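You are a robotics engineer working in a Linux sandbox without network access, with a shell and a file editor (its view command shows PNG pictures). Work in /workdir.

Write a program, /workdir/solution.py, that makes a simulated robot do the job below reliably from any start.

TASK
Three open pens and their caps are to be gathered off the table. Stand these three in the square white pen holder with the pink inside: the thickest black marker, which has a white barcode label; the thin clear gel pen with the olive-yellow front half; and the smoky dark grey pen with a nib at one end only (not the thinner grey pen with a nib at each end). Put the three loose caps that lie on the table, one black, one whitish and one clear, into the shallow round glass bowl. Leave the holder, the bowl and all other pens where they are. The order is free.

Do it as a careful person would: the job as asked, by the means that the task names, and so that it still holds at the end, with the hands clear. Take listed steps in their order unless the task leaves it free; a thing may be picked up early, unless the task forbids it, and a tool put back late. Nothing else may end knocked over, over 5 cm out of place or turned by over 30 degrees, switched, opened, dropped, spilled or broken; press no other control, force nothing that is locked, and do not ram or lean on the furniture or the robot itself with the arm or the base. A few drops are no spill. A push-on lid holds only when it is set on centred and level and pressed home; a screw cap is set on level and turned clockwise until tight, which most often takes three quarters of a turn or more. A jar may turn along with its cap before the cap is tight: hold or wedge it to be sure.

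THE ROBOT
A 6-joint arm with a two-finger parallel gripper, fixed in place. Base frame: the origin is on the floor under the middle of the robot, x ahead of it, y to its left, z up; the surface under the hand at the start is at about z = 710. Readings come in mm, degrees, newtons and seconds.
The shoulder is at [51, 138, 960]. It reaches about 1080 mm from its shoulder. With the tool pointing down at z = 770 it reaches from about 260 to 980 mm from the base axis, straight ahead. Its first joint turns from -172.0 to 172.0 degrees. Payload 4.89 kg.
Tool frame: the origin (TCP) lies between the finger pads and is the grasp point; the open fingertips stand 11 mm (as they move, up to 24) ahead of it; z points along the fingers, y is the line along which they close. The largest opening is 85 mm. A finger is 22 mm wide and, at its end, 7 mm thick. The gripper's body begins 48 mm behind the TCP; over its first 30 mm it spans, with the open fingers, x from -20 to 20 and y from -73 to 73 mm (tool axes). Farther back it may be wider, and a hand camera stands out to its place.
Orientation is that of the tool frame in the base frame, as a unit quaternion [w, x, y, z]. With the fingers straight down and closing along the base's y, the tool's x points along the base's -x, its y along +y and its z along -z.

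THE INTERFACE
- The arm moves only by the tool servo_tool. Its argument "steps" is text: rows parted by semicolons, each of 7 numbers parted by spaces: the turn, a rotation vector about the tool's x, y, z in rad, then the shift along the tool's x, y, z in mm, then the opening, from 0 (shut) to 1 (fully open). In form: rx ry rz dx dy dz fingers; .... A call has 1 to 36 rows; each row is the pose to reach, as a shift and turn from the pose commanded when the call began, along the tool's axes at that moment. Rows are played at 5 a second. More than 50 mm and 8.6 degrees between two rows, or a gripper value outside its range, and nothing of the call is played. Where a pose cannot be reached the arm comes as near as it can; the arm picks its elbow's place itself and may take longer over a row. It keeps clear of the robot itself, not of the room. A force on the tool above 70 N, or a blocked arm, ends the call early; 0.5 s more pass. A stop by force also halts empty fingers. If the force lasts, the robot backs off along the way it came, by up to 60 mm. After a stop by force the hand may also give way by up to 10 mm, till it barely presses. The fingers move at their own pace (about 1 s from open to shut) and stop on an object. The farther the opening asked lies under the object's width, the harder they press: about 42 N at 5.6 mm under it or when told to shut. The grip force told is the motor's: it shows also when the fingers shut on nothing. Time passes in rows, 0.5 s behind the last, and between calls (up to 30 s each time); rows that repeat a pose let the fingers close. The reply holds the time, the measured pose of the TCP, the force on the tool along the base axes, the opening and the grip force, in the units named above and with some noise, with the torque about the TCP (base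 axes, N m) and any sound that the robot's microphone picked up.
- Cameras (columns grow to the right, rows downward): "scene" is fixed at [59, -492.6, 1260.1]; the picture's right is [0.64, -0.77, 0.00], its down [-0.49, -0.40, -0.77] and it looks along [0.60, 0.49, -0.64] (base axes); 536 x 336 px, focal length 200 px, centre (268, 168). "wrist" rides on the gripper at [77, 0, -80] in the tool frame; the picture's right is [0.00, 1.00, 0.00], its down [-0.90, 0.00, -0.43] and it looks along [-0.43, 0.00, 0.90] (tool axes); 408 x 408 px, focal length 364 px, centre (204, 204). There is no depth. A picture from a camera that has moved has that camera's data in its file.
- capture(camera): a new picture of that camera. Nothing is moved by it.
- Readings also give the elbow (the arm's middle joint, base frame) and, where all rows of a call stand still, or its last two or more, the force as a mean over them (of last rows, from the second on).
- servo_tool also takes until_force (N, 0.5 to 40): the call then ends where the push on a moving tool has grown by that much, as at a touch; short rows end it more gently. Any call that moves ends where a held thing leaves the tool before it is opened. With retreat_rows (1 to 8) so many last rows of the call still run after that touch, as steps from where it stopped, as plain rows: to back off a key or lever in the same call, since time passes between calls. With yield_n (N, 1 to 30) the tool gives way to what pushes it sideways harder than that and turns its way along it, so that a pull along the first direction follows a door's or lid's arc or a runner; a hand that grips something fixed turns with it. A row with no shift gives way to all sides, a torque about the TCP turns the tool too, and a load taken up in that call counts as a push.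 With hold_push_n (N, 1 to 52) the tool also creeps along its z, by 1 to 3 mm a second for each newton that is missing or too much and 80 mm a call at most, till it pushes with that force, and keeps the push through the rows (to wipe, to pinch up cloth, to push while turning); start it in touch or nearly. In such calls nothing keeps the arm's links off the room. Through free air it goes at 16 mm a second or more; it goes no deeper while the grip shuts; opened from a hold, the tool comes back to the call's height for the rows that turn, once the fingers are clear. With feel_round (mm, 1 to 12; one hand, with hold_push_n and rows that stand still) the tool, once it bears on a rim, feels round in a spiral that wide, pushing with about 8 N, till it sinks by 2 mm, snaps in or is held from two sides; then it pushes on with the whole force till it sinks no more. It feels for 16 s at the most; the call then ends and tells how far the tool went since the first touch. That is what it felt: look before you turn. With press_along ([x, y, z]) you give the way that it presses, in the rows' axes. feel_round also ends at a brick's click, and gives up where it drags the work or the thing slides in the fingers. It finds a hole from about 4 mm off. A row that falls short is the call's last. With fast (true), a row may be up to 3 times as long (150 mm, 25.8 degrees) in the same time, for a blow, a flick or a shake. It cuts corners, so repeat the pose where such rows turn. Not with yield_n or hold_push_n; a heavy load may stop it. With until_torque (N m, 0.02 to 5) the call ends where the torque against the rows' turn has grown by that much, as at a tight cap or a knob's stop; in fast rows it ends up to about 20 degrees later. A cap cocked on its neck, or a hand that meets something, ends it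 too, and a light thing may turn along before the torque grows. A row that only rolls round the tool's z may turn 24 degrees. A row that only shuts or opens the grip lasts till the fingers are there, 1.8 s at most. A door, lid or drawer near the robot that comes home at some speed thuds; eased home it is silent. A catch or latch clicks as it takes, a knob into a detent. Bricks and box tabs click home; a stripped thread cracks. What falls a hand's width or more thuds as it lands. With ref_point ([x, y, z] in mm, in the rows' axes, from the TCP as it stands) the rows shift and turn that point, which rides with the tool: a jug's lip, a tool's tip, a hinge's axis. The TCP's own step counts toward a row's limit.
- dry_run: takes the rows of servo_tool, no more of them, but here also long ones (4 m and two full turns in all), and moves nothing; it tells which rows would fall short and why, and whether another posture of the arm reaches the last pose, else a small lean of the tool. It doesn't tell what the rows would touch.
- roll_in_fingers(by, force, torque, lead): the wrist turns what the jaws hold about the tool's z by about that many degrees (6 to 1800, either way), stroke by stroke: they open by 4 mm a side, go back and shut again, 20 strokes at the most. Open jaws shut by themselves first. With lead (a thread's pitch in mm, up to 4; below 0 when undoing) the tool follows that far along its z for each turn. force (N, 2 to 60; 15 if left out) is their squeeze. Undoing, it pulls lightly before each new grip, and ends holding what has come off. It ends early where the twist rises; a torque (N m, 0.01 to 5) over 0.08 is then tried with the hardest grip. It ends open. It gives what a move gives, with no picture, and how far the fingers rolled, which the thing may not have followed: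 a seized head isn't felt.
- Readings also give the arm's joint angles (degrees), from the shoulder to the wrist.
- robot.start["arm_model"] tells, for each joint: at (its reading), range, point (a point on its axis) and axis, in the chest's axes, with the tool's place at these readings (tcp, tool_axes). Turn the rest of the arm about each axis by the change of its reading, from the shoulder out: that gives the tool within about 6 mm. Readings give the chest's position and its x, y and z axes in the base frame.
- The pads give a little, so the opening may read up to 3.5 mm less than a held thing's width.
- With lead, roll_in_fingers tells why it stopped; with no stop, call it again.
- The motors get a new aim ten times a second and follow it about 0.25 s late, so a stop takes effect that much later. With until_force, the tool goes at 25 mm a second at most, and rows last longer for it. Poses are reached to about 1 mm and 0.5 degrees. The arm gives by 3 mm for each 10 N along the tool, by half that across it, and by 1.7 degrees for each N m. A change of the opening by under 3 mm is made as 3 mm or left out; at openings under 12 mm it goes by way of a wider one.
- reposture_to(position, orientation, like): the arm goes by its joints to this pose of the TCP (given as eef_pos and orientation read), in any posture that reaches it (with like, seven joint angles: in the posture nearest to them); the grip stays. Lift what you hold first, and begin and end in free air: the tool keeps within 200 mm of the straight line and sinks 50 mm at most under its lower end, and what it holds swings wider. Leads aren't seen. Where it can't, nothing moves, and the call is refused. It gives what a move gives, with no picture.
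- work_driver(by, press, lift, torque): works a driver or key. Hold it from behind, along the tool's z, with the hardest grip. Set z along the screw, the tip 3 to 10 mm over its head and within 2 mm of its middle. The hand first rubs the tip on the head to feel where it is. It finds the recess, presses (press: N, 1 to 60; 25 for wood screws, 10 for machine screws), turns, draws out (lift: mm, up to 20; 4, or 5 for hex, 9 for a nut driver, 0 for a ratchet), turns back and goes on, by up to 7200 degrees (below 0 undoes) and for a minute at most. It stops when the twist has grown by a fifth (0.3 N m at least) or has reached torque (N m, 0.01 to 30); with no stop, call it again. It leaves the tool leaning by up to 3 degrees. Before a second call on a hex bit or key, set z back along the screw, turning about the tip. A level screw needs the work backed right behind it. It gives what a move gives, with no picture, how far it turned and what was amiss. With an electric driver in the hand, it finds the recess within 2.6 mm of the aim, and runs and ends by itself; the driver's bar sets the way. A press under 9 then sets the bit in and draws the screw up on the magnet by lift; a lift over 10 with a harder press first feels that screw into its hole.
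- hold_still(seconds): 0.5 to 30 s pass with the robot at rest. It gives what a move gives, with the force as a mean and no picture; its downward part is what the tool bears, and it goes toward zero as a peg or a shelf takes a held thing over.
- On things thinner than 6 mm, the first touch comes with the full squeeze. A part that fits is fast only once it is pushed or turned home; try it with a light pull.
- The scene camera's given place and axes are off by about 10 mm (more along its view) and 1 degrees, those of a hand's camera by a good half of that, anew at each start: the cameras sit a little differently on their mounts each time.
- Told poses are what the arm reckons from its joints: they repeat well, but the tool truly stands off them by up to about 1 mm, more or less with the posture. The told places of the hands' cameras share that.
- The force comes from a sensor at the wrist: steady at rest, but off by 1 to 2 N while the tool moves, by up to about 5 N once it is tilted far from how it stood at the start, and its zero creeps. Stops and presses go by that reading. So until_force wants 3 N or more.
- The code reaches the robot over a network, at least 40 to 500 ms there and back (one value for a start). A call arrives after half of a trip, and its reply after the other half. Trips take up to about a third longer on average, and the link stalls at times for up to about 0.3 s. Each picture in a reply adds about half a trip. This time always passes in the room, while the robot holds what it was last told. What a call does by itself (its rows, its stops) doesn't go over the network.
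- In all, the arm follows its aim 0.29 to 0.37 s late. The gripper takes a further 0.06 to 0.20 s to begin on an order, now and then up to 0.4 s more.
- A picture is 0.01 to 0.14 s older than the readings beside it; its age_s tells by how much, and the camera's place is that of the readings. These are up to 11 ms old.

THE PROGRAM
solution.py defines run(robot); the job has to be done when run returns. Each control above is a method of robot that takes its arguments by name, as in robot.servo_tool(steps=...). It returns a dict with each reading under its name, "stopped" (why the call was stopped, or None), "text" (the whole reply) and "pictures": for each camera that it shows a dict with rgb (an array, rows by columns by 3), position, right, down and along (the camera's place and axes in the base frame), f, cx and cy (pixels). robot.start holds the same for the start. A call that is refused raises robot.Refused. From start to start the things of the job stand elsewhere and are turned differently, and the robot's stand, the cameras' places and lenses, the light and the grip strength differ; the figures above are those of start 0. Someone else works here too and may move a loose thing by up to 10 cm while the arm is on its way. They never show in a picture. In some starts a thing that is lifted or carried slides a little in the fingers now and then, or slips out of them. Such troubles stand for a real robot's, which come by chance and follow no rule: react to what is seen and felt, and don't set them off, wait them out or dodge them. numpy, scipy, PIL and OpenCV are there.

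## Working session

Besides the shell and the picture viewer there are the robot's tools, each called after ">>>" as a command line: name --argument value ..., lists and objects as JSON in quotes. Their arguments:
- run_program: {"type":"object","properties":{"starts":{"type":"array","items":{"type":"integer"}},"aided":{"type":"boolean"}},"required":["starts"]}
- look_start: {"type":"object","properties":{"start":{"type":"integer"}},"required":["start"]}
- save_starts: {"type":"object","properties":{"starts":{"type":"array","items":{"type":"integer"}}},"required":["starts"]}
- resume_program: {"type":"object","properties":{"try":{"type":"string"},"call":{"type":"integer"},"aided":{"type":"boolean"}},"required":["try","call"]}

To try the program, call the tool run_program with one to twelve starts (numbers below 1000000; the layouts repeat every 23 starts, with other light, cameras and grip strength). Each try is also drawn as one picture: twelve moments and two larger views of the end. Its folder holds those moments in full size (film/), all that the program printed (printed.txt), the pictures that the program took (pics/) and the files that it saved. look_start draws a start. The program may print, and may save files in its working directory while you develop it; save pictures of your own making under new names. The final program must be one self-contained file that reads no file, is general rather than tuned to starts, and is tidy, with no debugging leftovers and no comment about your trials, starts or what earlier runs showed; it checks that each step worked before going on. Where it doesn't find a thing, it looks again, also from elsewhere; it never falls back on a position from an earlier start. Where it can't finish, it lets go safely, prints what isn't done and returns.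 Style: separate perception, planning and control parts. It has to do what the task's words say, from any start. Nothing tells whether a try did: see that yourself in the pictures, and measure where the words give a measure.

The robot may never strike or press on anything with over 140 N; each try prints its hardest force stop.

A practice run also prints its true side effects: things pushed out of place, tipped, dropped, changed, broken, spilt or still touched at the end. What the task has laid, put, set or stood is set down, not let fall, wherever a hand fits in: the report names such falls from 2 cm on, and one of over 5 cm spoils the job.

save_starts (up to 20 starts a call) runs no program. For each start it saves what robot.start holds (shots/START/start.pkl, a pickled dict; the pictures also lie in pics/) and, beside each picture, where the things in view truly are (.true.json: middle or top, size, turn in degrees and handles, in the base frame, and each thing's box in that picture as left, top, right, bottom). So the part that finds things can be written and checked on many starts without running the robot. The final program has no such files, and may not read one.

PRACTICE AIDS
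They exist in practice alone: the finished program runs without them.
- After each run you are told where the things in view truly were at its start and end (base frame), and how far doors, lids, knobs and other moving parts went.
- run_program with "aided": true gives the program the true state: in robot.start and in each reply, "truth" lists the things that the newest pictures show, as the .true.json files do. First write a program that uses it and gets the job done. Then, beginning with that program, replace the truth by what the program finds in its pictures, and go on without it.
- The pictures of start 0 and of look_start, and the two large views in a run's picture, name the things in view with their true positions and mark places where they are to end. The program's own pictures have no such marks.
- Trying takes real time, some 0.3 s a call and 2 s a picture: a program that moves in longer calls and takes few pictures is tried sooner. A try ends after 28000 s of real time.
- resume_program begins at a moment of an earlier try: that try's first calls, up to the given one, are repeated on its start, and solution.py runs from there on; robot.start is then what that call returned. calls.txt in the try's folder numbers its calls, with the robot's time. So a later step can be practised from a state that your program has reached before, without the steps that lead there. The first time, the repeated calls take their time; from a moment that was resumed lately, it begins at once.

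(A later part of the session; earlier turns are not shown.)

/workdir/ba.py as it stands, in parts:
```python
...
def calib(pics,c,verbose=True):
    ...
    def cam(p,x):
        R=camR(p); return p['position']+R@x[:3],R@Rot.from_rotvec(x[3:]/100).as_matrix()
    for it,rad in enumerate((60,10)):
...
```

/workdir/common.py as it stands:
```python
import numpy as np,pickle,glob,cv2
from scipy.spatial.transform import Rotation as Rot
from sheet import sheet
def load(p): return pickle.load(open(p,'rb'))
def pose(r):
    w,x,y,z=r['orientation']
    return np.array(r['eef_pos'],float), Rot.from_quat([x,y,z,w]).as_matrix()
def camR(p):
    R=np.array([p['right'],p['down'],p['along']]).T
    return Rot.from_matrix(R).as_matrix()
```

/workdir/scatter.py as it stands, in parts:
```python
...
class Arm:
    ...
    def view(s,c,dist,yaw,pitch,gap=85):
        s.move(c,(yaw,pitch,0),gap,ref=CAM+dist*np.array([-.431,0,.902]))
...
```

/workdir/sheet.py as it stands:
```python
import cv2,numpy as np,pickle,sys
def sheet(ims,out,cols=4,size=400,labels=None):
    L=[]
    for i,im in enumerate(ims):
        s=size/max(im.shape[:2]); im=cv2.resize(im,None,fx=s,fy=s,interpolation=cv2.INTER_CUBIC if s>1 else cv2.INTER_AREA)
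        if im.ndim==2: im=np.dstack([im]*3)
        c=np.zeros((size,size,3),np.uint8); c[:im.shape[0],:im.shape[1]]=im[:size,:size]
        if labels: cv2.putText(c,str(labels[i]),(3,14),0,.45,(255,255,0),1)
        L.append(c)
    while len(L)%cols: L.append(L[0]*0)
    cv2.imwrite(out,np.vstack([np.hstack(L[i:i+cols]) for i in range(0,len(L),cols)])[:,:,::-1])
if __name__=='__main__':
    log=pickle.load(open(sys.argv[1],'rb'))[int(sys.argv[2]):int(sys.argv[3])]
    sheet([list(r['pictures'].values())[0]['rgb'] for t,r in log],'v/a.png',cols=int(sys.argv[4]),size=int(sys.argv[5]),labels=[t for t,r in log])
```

View /workdir/v/a.png

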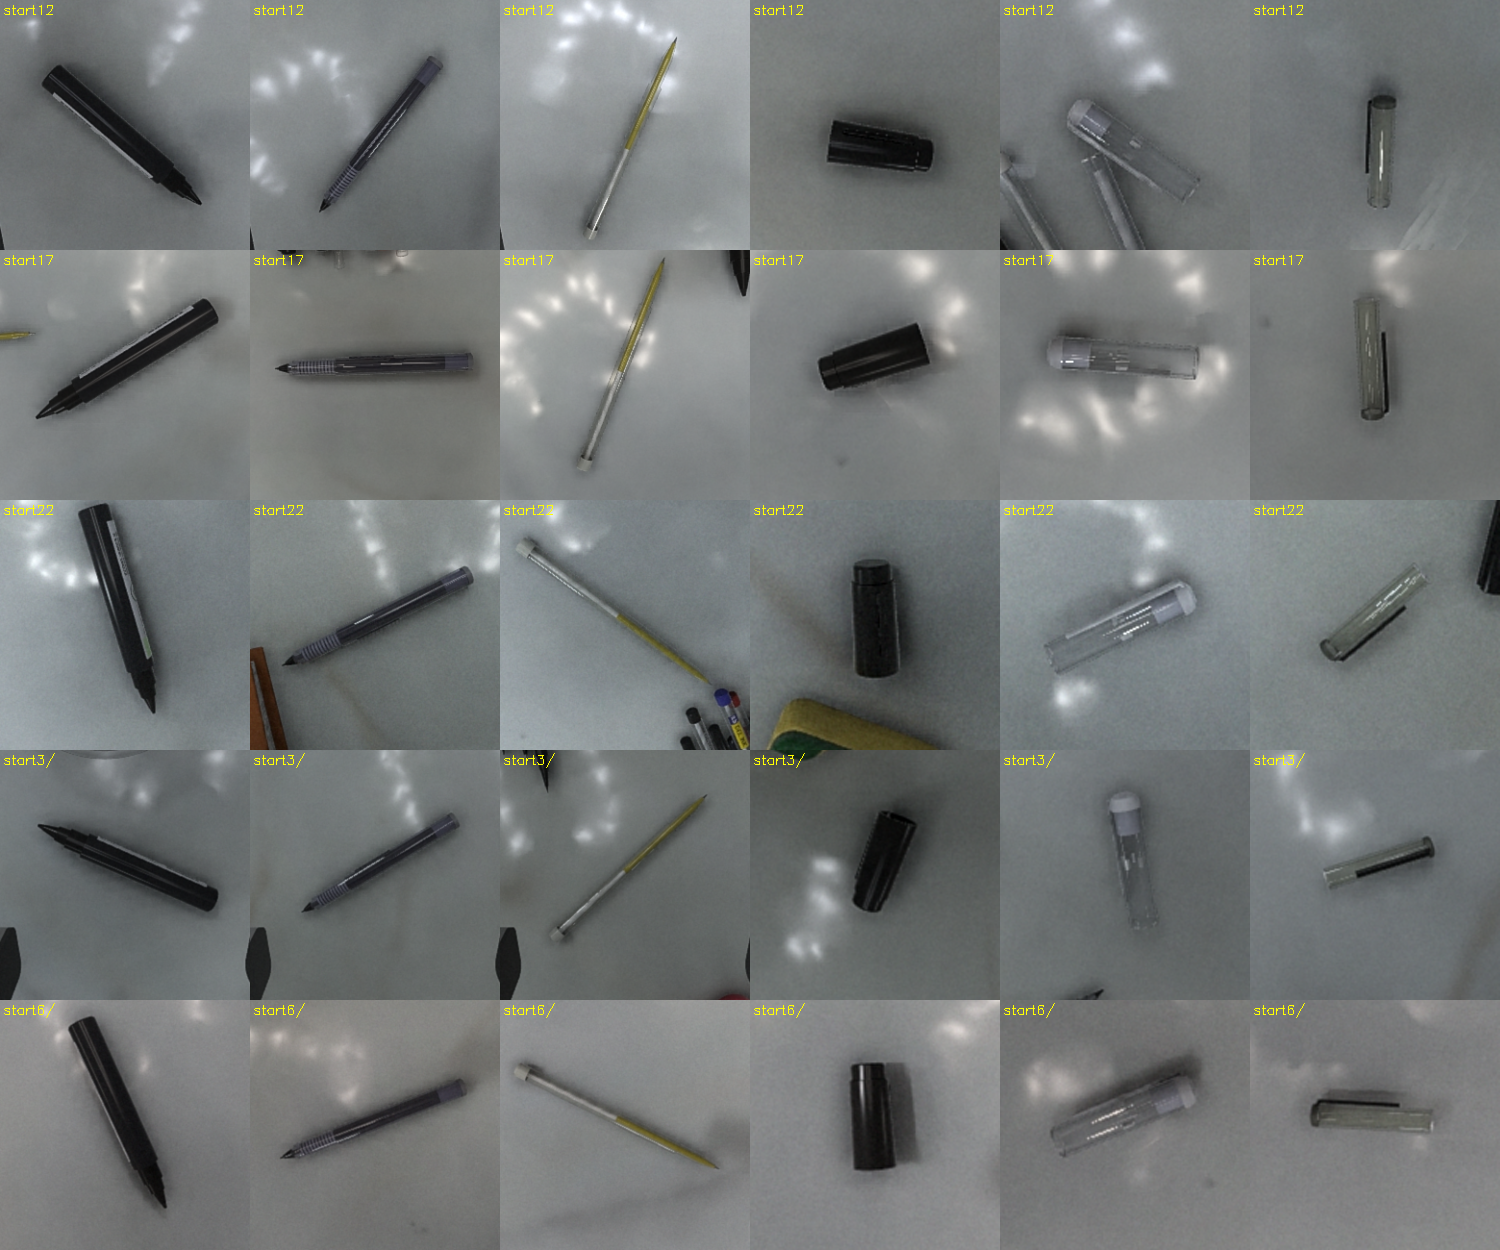

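```bash
cd /workdir; cat > percep.py <<'EOF'
import cv2
import numpy as np
from scipy.spatial.transform import Rotation

def heading(deg):
    a=np.radians(deg); return np.array([np.cos(a),np.sin(a),0.])

class View:
    def __init__(self,picture,fix,mount,gap,table_z=710.):
        axes=Rotation.from_matrix(np.column_stack([picture[k] for k in ('right','down','along')])).as_matrix()
        turn=Rotation.from_rotvec(fix[3:]).as_matrix()
        self.rgb=picture['rgb']; self.f=picture['f']; self.centre=np.array([picture['cx'],picture['cy']])-.5
        self.place=np.asarray(picture['position'])+axes@fix[:3]; self.axes=axes@turn
        self.tool_axes=axes@mount[1].T; self.tcp=picture['position']-self.tool_axes@mount[0]
        self.table_z=table_z
        self.open=self._unhidden(gap,2 if fix.any() else 14)
        self._contrast=None
    def project(self,points):
        local=(points-self.place)@self.axes
        return self.f*local[...,:2]/np.maximum(local[...,2:],1.)+self.centre
    def rays(self,pixels):
        xy=(np.asarray(pixels,float)-self.centre)/self.f
        return np.concatenate([xy,np.ones_like(xy[...,:1])],-1)@self.axes.T
    def cast(self,pixels,z):
        rays=self.rays(pixels)
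        return self.place+rays*(z-self.place[2])/np.minimum(rays[...,2:],-.05)
    def _unhidden(self,gap,margin):
        mask=np.ones(self.rgb.shape[:2],np.uint8)
        tip=np.sqrt(57.5**2-(gap/2-5.5)**2)-33
        for side in (-1,1):
            for thick,z0,z1,half in ((14,tip+margin,tip-45,11),(45,tip-32+margin,-50,18)):
                box=[(x,side*y,z) for x in (-half-margin,half+margin) for y in (gap/2-margin,gap/2+thick+margin) for z in (z0,z1)]
                px=self.project(self.tcp+np.array(box)@self.tool_axes.T)
                cv2.fillConvexPoly(mask,cv2.convexHull(np.round(px).astype(np.int32)),0)
        return mask
    @property
    def contrast(self):
        if self._contrast is None:
            rgb=self.rgb.astype(np.float32)
            mm=np.linalg.norm(self.cast(self.centre,self.table_z)-self.place)/self.f
            small=cv2.resize(rgb,None,fx=.25,fy=.25,interpolation=cv2.INTER_AREA)
            seen=cv2.resize(self.open,small.shape[1::-1],interpolation=cv2.INTER_NEAREST)>0
            lum=small.mean(2)
            bright=seen&(lum>=np.percentile(lum[seen],40))
            ratio=small/np.median(small[bright],0)
            bare=seen&(ratio.mean(2)>.62)&(np.ptp(ratio,axis=2)<.12*ratio.mean(2))
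            w=bare.astype(np.float32)[...,None].repeat(3,2)
            sig=20/mm/4
            fill=(cv2.GaussianBlur(small*w,(0,0),sig)+1e-3*np.median(small[bright],0))/(cv2.GaussianBlur(w,(0,0),sig)+1e-3)
            filled=np.where(bare[...,None],small,fill).astype(np.uint8)
            bg=cv2.medianBlur(filled,2*int(round(22/mm/4))+1).astype(np.float32)
            bg=cv2.resize(cv2.GaussianBlur(bg,(0,0),1.5),rgb.shape[1::-1],interpolation=cv2.INTER_LINEAR)
            r,g,b=np.moveaxis(rgb/np.maximum(bg,8),2,0)
            self._contrast=np.dstack([(r+g+b)/3,(r+g)/2-b,r-g]).astype(np.float32)
        return self._contrast
    def sample(self,image,points,border=0):
        px=self.project(points).astype(np.float32)
        return cv2.remap(image,px[...,0],px[...,1],cv2.INTER_LINEAR,borderMode=cv2.BORDER_CONSTANT,borderValue=border)
EOF
cat > data.py <<'EOF'
from common import *
import ba as BA, os
def runs(pat='runs/00[56]*/log.pkl'):
    cal=load('ba.pkl')
    for f in sorted(glob.glob(pat)):
        L=load(f); d=L[0][1]
        if f not in cal:
            m=[t for t in d['truth'] if t['name']=='thick black marker'][0]
            cal[f]=BA.calib([r['pictures']['wrist'] for t,r in L if t=='pens'],np.array(m['centre'])+[0,-10,0]); pickle.dump(cal,open('ba.pkl','wb'))
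        x=cal[f].copy(); x[3:]/=100
        p,R=pose(d); c=d['pictures']['wrist']
        mount=(R.T@(c['position']-p),R.T@camR(c))
        yield f,L,x,mount
NAMES=['thick black marker','grey rollerball pen','olive gel pen','thick marker cap','rollerball cap','olive gel pen cap']
EOF
python3 - <<'EOF'
from data import *
from percep import *
acc={}
for f,L,x,mount in runs():
  if '005' not in f: continue
  T={t['name']:t for _,r in L for t in r['truth']}
  for tag,r in L[1:]:
    if tag=='closed': continue
    v=View(r['pictures']['wrist'],x,mount,85)
    for n in NAMES:
        t=T[n]; d=heading(t['yaw']+90); nn=heading(t['yaw']+180); Lh=75 if 'cap' not in n else 37.5
        S,U=np.meshgrid(np.arange(-Lh,Lh,.5)+.25,np.arange(-17.5,17.5,.5)+.25,indexing='ij')
        P=np.array(t['centre'])+S[...,None]*d+U[...,None]*nn
        if v.sample(v.open,P).min()<1: continue
        far=np.linalg.norm(v.place-t['centre'])>330
        acc.setdefault((n,far),[]).append(v.sample(v.contrast,P))
pickle.dump(acc,open('acc.pkl','wb'))
rows=[]
for far in (False,True):
  for grp in (NAMES[:3],NAMES[3:]):
    row=[]
    for n in grp:
        A=np.array(acc[n,far]); m=np.median(A,0); s=A.std(0)
        print(n,far,len(A))
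        row+=[m[...,0]*170,128+m[...,1]*500,128+m[...,2]*500,s[...,0]*800]
    rows.append(np.hstack(row))
im=np.clip(np.vstack(rows),0,255).astype('u1')
cv2.imwrite('v/a.png',cv2.resize(im,None,fx=1.5,fy=1.5))
np.set_printoptions(linewidth=250,suppress=True)
for n in NAMES:
    A=np.median(np.array(acc[n,False]),0); c=A[:,31:39].mean(1); Lh=len(c)/4
    st=8 if 'cap' not in n else 4
    print(n,'s',np.arange(-Lh,Lh,st/2)[:len(c)//st].astype(int)); 
    for k in range(3): print('   ',(100*c[:len(c)//st*st,k].reshape(-1,st).mean(1)).round().astype(int))
EOF
```

```text
96 x [-3.5  -7.61 -0.31  0.45  0.76 -2.23] med res 0.32 z [714.1 718.8 725.3]
114 x [-1.03  5.95  4.81  0.29  0.99 -1.09] med res 0.26 z [713.9 718.6 725. ]
101 x [-0.26  0.4  16.2  -0.82 -0.06  0.12] med res 0.27 z [713.  717.1 723.5]
108 x [ -5.2    2.76 -21.82  -0.99   1.04  -1.15] med res 0.3 z [714.6 719.  726. ]
122 x [ 0.4   2.21  4.    0.01  0.45 -1.4 ] med res 0.31 z [713.  717.7 723.7]
thick black marker False 32
grey rollerball pen False 22
olive gel pen False 32
thick marker cap False 8
rollerball cap False 8
olive gel pen cap False 8
thick black marker True 15
grey rollerball pen True 13
olive gel pen True 15
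thick marker cap True 17
rollerball cap True 15
olive gel pen cap True 8
thick black marker s [-75 -71 -67 -63 -59 -55 -51 -47 -43 -39 -35 -31 -27 -23 -19 -15 -11  -7  -3   1   5   9  13  17  21  25  29  33  37  41  45  49  53  57  61  65  69]
    [100  98  89  54  26  62 120  97  68  66  72  72  72 116 113  85  94 116 118 119 119 119 118 113 113  51  20  17  17  16  16  18  23  53  93  96  96]
    [ 0  0  0  0 -1 -2 -4 -3 -2 -2 -2 -2 -2 -2 -2 -1 -1 -2 -2 -2 -3 -3  1  7  7 -1 -1  0  0  0  0  0  0  0  0  0  0]
    [ 0  0  0  0  0  1  1  0  0  0  1  0  0  1  0 -1 -1  0  1  1  1  1 -3 -8 -7  0  1  1  1  1  1  1  0  0  0  0  0]
grey rollerball pen s [-75 -71 -67 -63 -59 -55 -51 -47 -43 -39 -35 -31 -27 -23 -19 -15 -11  -7  -3   1   5   9  13  17  21  25  29  33  37  41  45  49  53  57  61  65  69]
    [101 101  99  91  68  55  54  55  46  36  36  37  37  37  37  37  37  37  36  35  35  35  35  36  47  61  61  61  60  60  49  32  63  97 100 101 101]
    [ 0  0  0  0 -2 -7 -9 -9 -7 -4 -4 -4 -4 -4 -4 -4 -4 -4 -4 -5 -5 -4 -4 -4 -6 -9 -9 -9 -9 -9 -5 -1  0  0  0  0  0]
    [0 1 1 0 1 1 1 1 1 1 1 1 1 1 1 1 1 1 1 1 1 1 1 1 1 1 1 1 2 1 1 1 0 0 0 0 0]
olive gel pen s [-75 -71 -67 -63 -59 -55 -51 -47 -43 -39 -35 -31 -27 -23 -19 -15 -11  -7  -3   1   5   9  13  17  21  25  29  33  37  41  45  49  53  57  61  65  69]
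    [ 95  86  96  90  80  91  90  89  90  90  91  91  91  91  90  89  89  81  63  63  63  64  64  64  64  65  66  67  67  68  68  67  68  71  80  97 100]
    [ 0  1  4  3  1  1  1  1  1  1  1  1  1  1  2  2  2  8 28 30 31 31 32 33 33 33 34 35 34 35 35 34 30 22  7  0  0]
    [0 0 1 1 1 1 1 1 1 1 1 1 1 1 1 1 1 2 5 5 5 5 5 5 5 5 5 5 6 6 6 6 5 4 1 0 0]
thick marker cap s [-37 -35 -33 -31 -29 -27 -25 -23 -21 -19 -17 -15 -13 -11  -9  -7  -5  -3  -1   0   2   4   6   8  10  12  14  16  18  20  22  24  26  28  30  32  34]
    [104 104 101  98  94  86  74  63  27  25  20  16  16  12  16  16  15  16  15  15  15  16  16  16  16  17  18  18  18  18  45  96  97  99 101 102 102]
    [1 1 1 1 1 0 0 0 1 1 1 1 0 1 1 1 0 1 1 1 0 1 1 0 0 0 0 0 0 0 0 0 0 0 0 0 0]
    [0 1 0 0 0 0 0 0 0 0 1 1 1 1 1 1 1 1 1 1 1 1 1 1 1 1 1 1 1 0 0 0 0 0 0 0 0]
rollerball cap s [-37 -35 -33 -31 -29 -27 -25 -23 -21 -19 -17 -15 -13 -11  -9  -7  -5  -3  -1   0   2   4   6   8  10  12  14  16  18  20  22  24  26  28  30  32  34]
    [ 99  98  96  92  97 118 111  91  98 105 109 108  73  69  71  76  81  90  94  92  90  89  89  91  91  92  93  94  94  96  95  94  87  86  91  97  99]
    [ 1  1  0  0 -1 -4 -6 -7 -8 -8 -8 -7 -3 -2 -1 -1 -1 -2 -2 -3 -2 -2 -2 -1 -1 -2 -2 -2 -2 -2 -2 -2 -1 -1  0  0  0]
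    [-1  0  0  0  0  1  1  1  1  1  1  1  1  1  1  0  0  0  0  0  0  0  0 -1  0 -1 -1 -1  0 -1  0  0  0  0  0  0  0]
olive gel pen cap s [-37 -35 -33 -31 -29 -27 -25 -23 -21 -19 -17 -15 -13 -11  -9  -7  -5  -3  -1   0   2   4   6   8  10  12  14  16  18  20  22  24  26  28  30  32  34]
    [100 101  99  98  97  94  92  58  40  42  48  61  70  74  77  80  78  78  77  78  78  78  79  79  81  81  81  81  87  88  90  93  96  98  99 100 100]
    [0 0 0 0 0 0 0 2 2 2 3 4 4 4 4 5 5 5 5 5 5 5 5 5 5 5 6 5 4 2 0 0 0 0 0 0 0]
    [ 0  0  0  0 -1  0  0  0  0  0  0  0  0  0  0 -1 -1 -1  0  0 -1  0 -1 -1 -1 -1 -1 -1  0  0  1  0  1  0  0  0  0]
```

View /workdir/v/a.png

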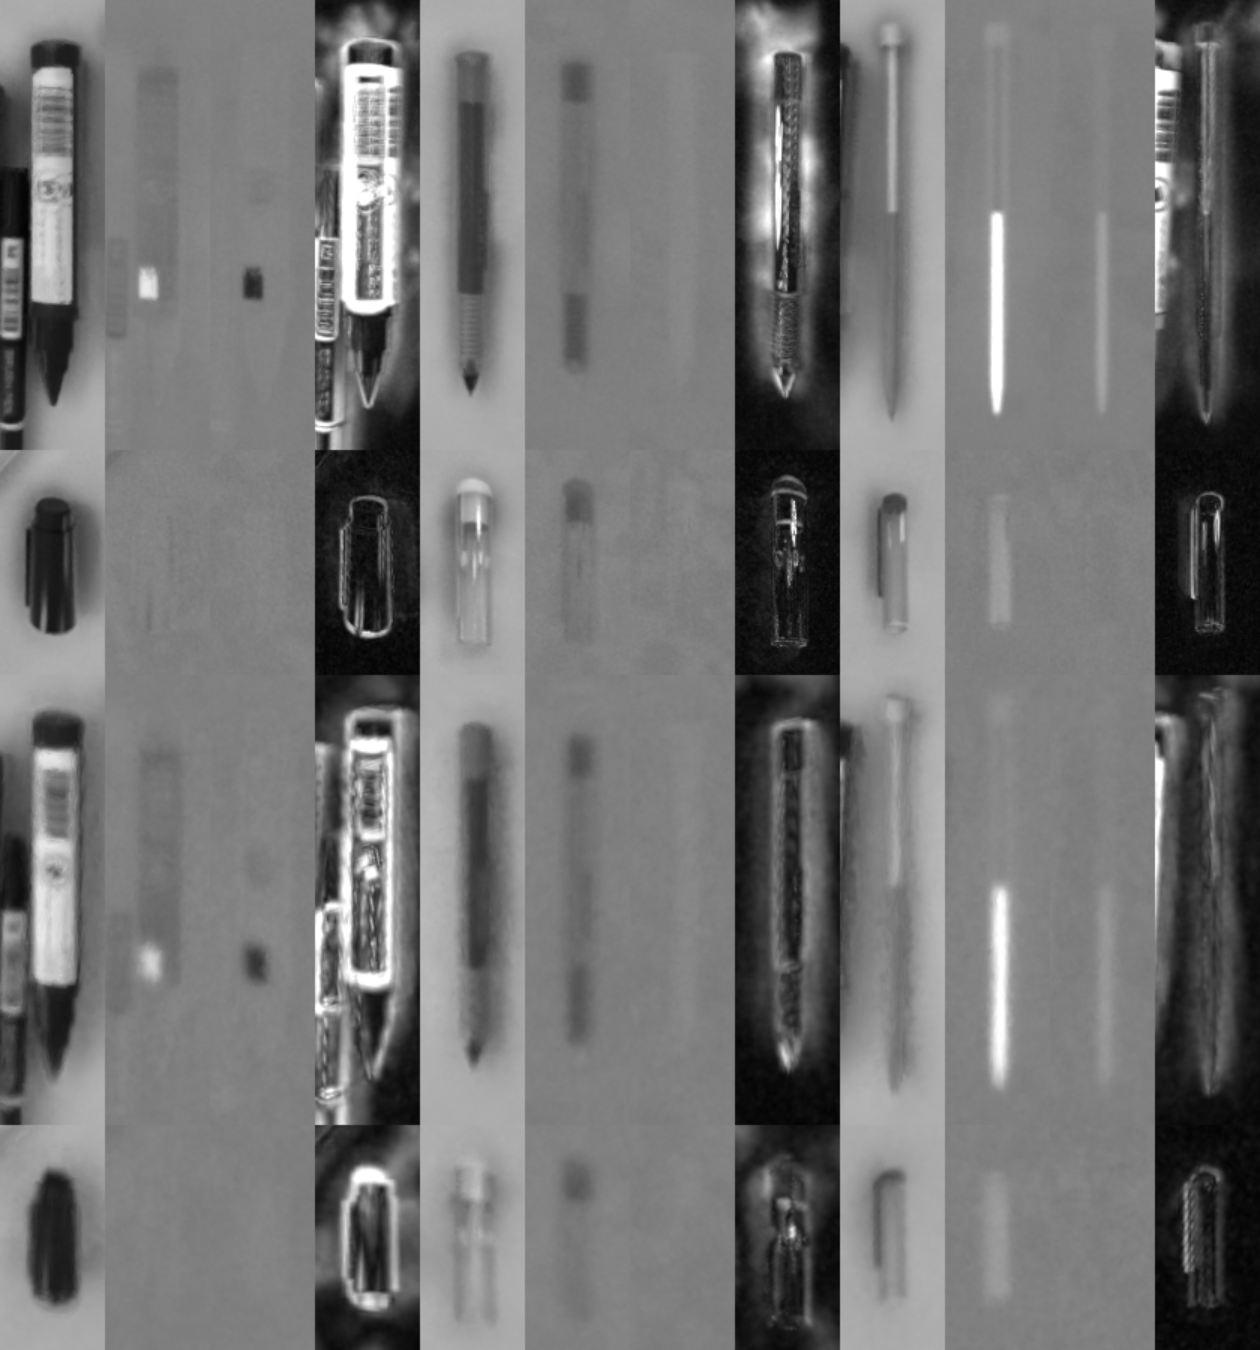

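```bash
cd /workdir; cat >> percep.py <<'EOF'

from dataclasses import dataclass
from functools import lru_cache

@dataclass(frozen=True)
class Stick:
    name: str
    length: float
    width: float
    slack: float
    looks: tuple

# band: from, to (along the axis), left, right (across), brightness, yellowness
MARKER_BODY=((33,45,-6,6,.17,0),(-61,33,-8,8,.18,0),(45,53,-4,4,.17,0),(53,60,-2,2,.25,0))
MARKER=Stick('black marker',122,16,.22,(
    MARKER_BODY+((-52,25,-6.5,6.5,1.15,-.02),(-45,-23,-4,4,.7,-.02),(-17,-8,-4,4,.85,-.01)),
    MARKER_BODY+((-52,25,0,7.5,1.,-.02),),
    MARKER_BODY+((-52,25,-7.5,0,1.,-.02),),
    MARKER_BODY))
GREY_PEN=Stick('grey pen',116,10,.14,(((-41,23,-5,5,.37,-.04),(-58,-41,-5,5,.55,-.085),(23,47,-4.7,4.7,.6,-.09),(47,51,-3.5,3.5,.45,-.04),(51,56,-1.5,1.5,.3,0)),))
OLIVE_PEN=Stick('olive gel pen',134,8,.14,(((-4,61,-2,2,.65,.32),(61,65,-1,1,.7,.15),(-59,-4,-3.5,3.5,.72,0),(-59,-4,-1.5,1.5,.95,.01),(-67,-59,-4,4,.92,.04)),))
BLACK_CAP=Stick('black cap',38,16,.2,(((-12,20,-7.5,7.5,.17,0),(-20,-12,-6.5,6.5,.2,0)),))
WHITISH_CAP=Stick('whitish cap',54,13,.12,(((-27,-13,-5.3,5.3,1.07,-.07),(-13,27,-6.5,6.5,.82,-.01),(-5,26,-5,5,.93,-.018),(-13,-5,-4.5,4.5,.74,-.015)),))
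CLEAR_BODY=((-15,21,-4.3,4.3,.78,.05),(-22,-17,-4.3,4.3,.45,.02),(-17,-15,-4.3,4.3,.62,.04))
CLEAR_CAP=Stick('clear cap',44,10,.12,(CLEAR_BODY+((-18,11,-6.5,-4.5,.35,0),),CLEAR_BODY+((-18,11,4.5,6.5,.35,0),),CLEAR_BODY+((-18,11,-1.5,1.5,.25,0),)))

@dataclass
class Sighting:
    centre: np.ndarray
    angle: float
    score: float

class Template:
    GRID=.5
    def __init__(self,stick,bands,blur,stride):
        along=np.arange(-stick.length/2-9,stick.length/2+9.1,self.GRID)
        across=np.arange(-stick.width/2-8,stick.width/2+8.1,self.GRID)
        s,u=np.meshgrid(along,across,indexing='ij')
        colour=np.zeros(s.shape+(3,),np.float32); body=np.zeros(s.shape,np.float32)
        for s0,s1,u0,u1,light,yellow in bands:
            inside=(s>=s0)&(s<=s1)&(u>u0-.1)&(u<u1+.1)
            colour[inside]=(light,yellow,.17*max(yellow-.05,0)); body[inside]=1
        shade=1-.4*cv2.GaussianBlur(body,(0,0),4/self.GRID)
        colour[...,0]+=(1-body)*shade
        colour=cv2.GaussianBlur(colour,(0,0),blur/self.GRID); body=cv2.GaussianBlur(body,(0,0),blur/self.GRID)
        pick=tuple(slice(((n-1)%k)//2,None,k) for n,k in zip(s.shape,[int(x/self.GRID) for x in stride]))
        self.s,self.u=s[pick].ravel().astype('f4'),u[pick].ravel().astype('f4')
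        self.colour=colour[pick].reshape(-1,3)
        self.ceiling=np.where(body[pick].ravel()<.15,self.colour[:,0]+.04,9).astype('f4')
        chroma=.03+.3*np.abs(self.colour[:,1])
        self.slack=np.column_stack([np.full_like(chroma,stick.slack),chroma,chroma]).astype('f4')
        self.blank=self.misfit(np.tile(np.float32([1,0,0]),(len(self.s),1))).sum()
    def misfit(self,seen):
        seen[...,0]=np.minimum(seen[...,0],self.ceiling)
        d=(seen-self.colour)/self.slack
        d=np.einsum('...i,...i',d,d)
        return d/(d+2)
    def scores(self,chart,poses):
        out=[]
        for part in np.array_split(np.float32(poses),1+len(poses)*len(self.s)//500000):
            x,y,a=part.T[:,:,None]
            cos,sin=np.cos(np.radians(a)),np.sin(np.radians(a))
            out.append(1-self.misfit(chart.at(x+cos*self.s-sin*self.u,y+sin*self.s+cos*self.u)).sum(1)/self.blank)
        return np.concatenate(out)

class Chart:
    def __init__(self,view,z,centre,reach,pitch,blur):
        self.pitch=pitch; self.origin=np.asarray(centre[:2])-reach
        steps=np.arange(0,2*reach,pitch)
        x,y=np.meshgrid(self.origin[0]+steps,self.origin[1]+steps,indexing='ij')
        self.points=np.dstack([x,y,np.full_like(x,z)])
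        self.seen=view.sample(view.open,self.points)>0
        image=view.sample(view.contrast,self.points); image[~self.seen]=(1,0,0)
        self.image=cv2.GaussianBlur(image,(0,0),blur/pitch)
    def at(self,x,y):
        return cv2.remap(self.image,np.float32((y-self.origin[1])/self.pitch),np.float32((x-self.origin[0])/self.pitch),cv2.INTER_LINEAR,borderValue=(1,0,0))

def climb(score,start,steps,rounds=14):
    """Pattern search"""
    moves=np.array(np.meshgrid(*[(0,-1,1)]*len(start))).reshape(len(start),-1).T
    best,steps=np.array(start,float),np.array(steps,float)
    for _ in range(rounds):
        values=score(best+moves*steps); k=np.argmax(values)
        best=best+moves[k]*steps
        if k==0: steps=steps/2
    return best,float(values[k])

def find_sticks(view,stick,centre,reach,count=3,floor=0):
    z=view.table_z+floor+stick.width/2-.3
    pixel=np.linalg.norm(view.place-(*centre[:2],z))/view.f
    rough=Chart(view,z,centre,reach,1.25,1.3)
    fine=Chart(view,z,centre,reach,max(.5,.8*pixel),.5)
    s0,s1,_,_,light,yellow=stick.looks[0][0]
    grid=np.s_[::2,::2]
    off=np.linalg.norm((rough.image-(light,yellow,0))/(stick.slack*1.5,.03+.4*abs(yellow),.04+.3*abs(yellow)),axis=2)
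    blank=np.linalg.norm((np.array([1,0,0])-(light,yellow,0))/(stick.slack*1.5,.03+.4*abs(yellow),1))
    off=off[grid].ravel(); order=np.argsort(off)[:2500]; order=order[off[order]<min(1.6,.7*blank)]
    if not len(order): return []
    seeds=rough.points[grid].reshape(-1,3)[order,:2]
    turn=4 if stick.length>80 else 10
    angles=np.arange(0,360,turn)
    arms=(s0+s1)/2*np.column_stack([np.cos(np.radians(angles)),np.sin(np.radians(angles))])
    poses=np.column_stack([(seeds[:,None]-arms).reshape(-1,2),np.tile(angles,len(seeds))])
    found=[]
    for bands in stick.looks:
        sparse=Template(stick,bands,np.hypot(1.3,pixel),(stick.length/10+1,stick.width/4+1.5))
        keep=poses[np.argsort(-sparse.scores(rough,poses))[:3000]]
        values=Template(stick,bands,np.hypot(1.3,pixel),(3,2)).scores(rough,keep)
        dense=Template(stick,bands,np.hypot(.5,pixel),(1.5,.5 if pixel<.8 else 1))
        for _ in range(count+2):
            if values.max()<0: break
            start=keep[np.argmax(values)]
            values[(np.hypot(*(keep[:,:2]-start[:2]).T)<8)&(np.cos(np.radians(keep[:,2]-start[2]))>.9)]=-9
            pose,value=climb(lambda p:dense.scores(fine,p),start,(1,1,turn/3))
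            found.append(Sighting(np.array([*pose[:2],z]),pose[2],value))
    return distinct(found,12)[:count]

def distinct(found,apart):
    kept=[]
    for s in sorted(found,key=lambda s:-s.score):
        if all(np.linalg.norm(s.centre-k.centre)>apart for k in kept): kept.append(s)
    return kept
STICKS=[MARKER,GREY_PEN,OLIVE_PEN,BLACK_CAP,WHITISH_CAP,CLEAR_CAP]
EOF
cat > evalstick.py <<'EOF'
from data import *
from percep import *
import sys,time
from multiprocessing import Pool
cv2.setNumThreads(1)
which=[int(c) for c in sys.argv[1]]
def one(a):
    f,L,x,mount=a; out=[]
    i0=[i for i,(t,r) in enumerate(L) if t=='survey'][0]
    T={t['name']:t for _,r in L[i0:] for t in r['truth']}
    for i,(tag,r) in enumerate(L):
        if i<i0 or tag=='closed': continue
        v=View(r['pictures']['wrist'],x,mount,85)
        c=v.cast(v.centre-(0,15),715); dist=np.linalg.norm(c-v.place)
        for k in which:
            st,n=STICKS[k],NAMES[k]; t=T[n]; t0=time.time()
            F=find_sticks(v,st,c,dist*.72)
            d=heading(t['yaw']+90); P=np.array(t['centre'])+np.linspace(-1,1,9)[:,None,None]*d*(st.length/2+5)
            vis=v.sample(v.open,P).min()>0
            tr=[s for s in F if np.linalg.norm((s.centre-t['centre'])[:2])<8]
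            fa=[s for s in F if np.linalg.norm((s.centre-t['centre'])[:2])>30]
            e=None
            if tr: 
                dd=heading(tr[0].angle); e=((tr[0].centre-t['centre'])@dd,(tr[0].centre-t['centre'])@heading(tr[0].angle+90),(tr[0].angle-t['yaw'])%180-90)
            out.append(dict(f=f,i=i,k=k,far=tag=='survey',vis=vis,true=tr[0].score if tr else -1,e=e,false=fa[0].score if fa else -1,fc=fa[0].centre if fa else None,fang=fa[0].angle if fa else 0,tc=np.array(t['centre']),tang=tr[0].angle if tr else t['yaw']+90,t=time.time()-t0))
    return out
if __name__=='__main__':
    R=list(runs()); 
    with Pool(2) as p: O=sum(p.map(one,R,1),[])
    pickle.dump(O,open('ev.pkl','wb'))
    np.set_printoptions(linewidth=200,precision=2,suppress=True)
    for k in which:
        for far in (True,False):
            o=[x for x in O if x['k']==k and x['far']==far]
            tv=np.sort([x['true'] for x in o if x['vis']]); fv=np.sort([x['false'] for x in o])[::-1]
            E=np.array([x['e'] for x in o if x['vis'] and x['e']])
            print(NAMES[k],'far' if far else 'near',len(tv),'true low',tv[:5],'med %.2f'%np.median(tv),'false top',fv[:4],'err',np.median(E,0),np.percentile(np.abs(E),90,axis=0),'t %.2f'%np.mean([x['t'] for x in o]))
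EOF
time python3 evalstick.py 012345
```

```text
thick black marker far 22 true low [-1. -1. -1. -1. -1.] med -1.00 false top [0.3 0.3 0.3 0.3] err [-0.6   1.08  0.35] [3.13 2.74 0.79] t 1.46
thick black marker near 37 true low [-1. -1. -1. -1. -1.] med -1.00 false top [0.33 0.32 0.32 0.32] err [-0.73  0.94  0.27] [1.63 1.32 0.51] t 1.18
grey rollerball pen far 23 true low [-1.    0.24  0.28  0.3   0.32] med 0.49 false top [0.31 0.26 0.19 0.19] err [-0.25  1.29 -0.07] [3.76 3.46 0.77] t 0.46
grey rollerball pen near 37 true low [0.1  0.16 0.16 0.2  0.23] med 0.36 false top [0.19 0.19 0.18 0.14] err [ 0.23 -0.11  0.17] [1.31 2.35 1.39] t 0.32
olive gel pen far 25 true low [-1. -1. -1. -1. -1.] med -1.00 false top [0.24 0.14 0.14 0.13] err [0.87 0.89 0.46] [4.38 2.92 1.14] t 0.15
olive gel pen near 37 true low [-1. -1. -1. -1. -1.] med -1.00 false top [ 0.1   0.01 -0.02 -0.02] err [-0.54  0.    0.91] [1.47 0.26 1.33] t 0.09
thick marker cap far 27 true low [0.34 0.35 0.35 0.37 0.38] med 0.52 false top [0.45 0.42 0.41 0.4 ] err [-0.38  0.44 -0.62] [3.3  3.37 2.54] t 0.23
thick marker cap near 14 true low [0.16 0.23 0.24 0.24 0.26] med 0.29 false top [0.43 0.4  0.38 0.32] err [-0.85  0.34  1.72] [1.65 1.39 3.69] t 0.18
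rollerball cap far 30 true low [-1. -1. -1. -1. -1.] med 0.08 false top [0.18 0.16 0.14 0.1 ] err [ 0.84  1.17 -0.18] [3.61 3.36 3.04] t 0.15
rollerball cap near 14 true low [-1.   -1.   -1.   -0.19 -0.08] med -0.01 false top [-0.02 -0.05 -0.07 -0.07] err [ 0.3  -0.12 -0.8 ] [1.64 1.08 4.12] t 0.07
olive gel pen cap far 22 true low [-1.    0.25  0.31  0.4   0.46] med 0.59 false top [0.36 0.31 0.29 0.28] err [ 0.21 -0.18  0.46] [4.26 3.27 1.79] t 0.53
olive gel pen cap near 17 true low [-1.   -1.    0.17  0.35  0.46] med 0.49 false top [0.29 0.23 0.22 0.2 ] err [0.35 0.94 0.69] [1.91 1.67 1.14] t 0.36
real	3m49.035s
user	7m2.382s
sys	0m13.117s
```

```bash
cd /workdir; cat > dbg.py <<'EOF'
from data import *
from percep import *
R=list(runs())
rows=[]
for k in range(6):
  row=[]
  for ri in (0,3):
    f,L,x,mount=R[ri]; T={t['name']:t for _,r in L for t in r['truth']}
    st=STICKS[k]; t=T[NAMES[k]]
    r=[r for g,r in L if g==('pens' if k<3 else 'caps' if k<5 else 'cap')][0]
    v=View(r['pictures']['wrist'],x,mount,85)
    ch=Chart(v,710+st.width/2,t['centre'],100,.5,.5)
    tp=Template(st,st.looks[0],.75,(.5,.5))
    p,val=climb(lambda p:tp.scores(ch,p),(*t['centre'][:2],t['yaw']+90),(1,1,1))
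    print(st.name,(p-(*t['centre'][:2],t['yaw']+90)).round(2),round(val,2),tp.blank/len(tp.s))
    a=np.radians(p[2]); seen=ch.at((p[0]+np.cos(a)*tp.s-np.sin(a)*tp.u)[None],(p[1]+np.sin(a)*tp.s+np.cos(a)*tp.u)[None])[0]
    n=len(np.unique(tp.u)); sh=lambda z:z.reshape(-1,n).T
    im=np.vstack([sh(seen[:,0])*170,sh(tp.colour[:,0])*170,sh(tp.misfit(seen.copy()))*255])
    c=np.zeros((200,320)); c[:im.shape[0],:im.shape[1]]=im; row.append(c)
  rows.append(np.hstack(row))
im=np.hstack([np.vstack(rows[:3]),np.vstack(rows[3:])])
cv2.imwrite('v/a.png',np.clip(im,0,255).astype('u1'))
EOF
python3 dbg.py
```

```text
black marker [ 1.53  0.03 -0.31] -0.79 0.23335925
black marker [ 2.12 -1.03  0.16] -0.81 0.23335925
grey pen [ 0.28  0.94 -0.36] 0.43 0.33675098
grey pen [ 0.05 -0.1   0.23] 0.34 0.33675098
olive gel pen [-1.19  0.88 -0.56] -0.68 0.17604096
olive gel pen [-0.77  0.03 -0.22] -0.83 0.17604096
black cap [-1.38  0.75 -1.25] 0.31 0.33240446
black cap [-1.12 -0.28  0.19] 0.3 0.33240446
whitish cap [ 0.07  1.28 -0.85] 0.11 0.17380938
whitish cap [ 0.36  0.33 -0.75] 0.04 0.17380938
clear cap [-0.7   0.16  0.02] 0.55 0.25876713
clear cap [-0.39 -0.4   0.72] 0.52 0.25876713
```

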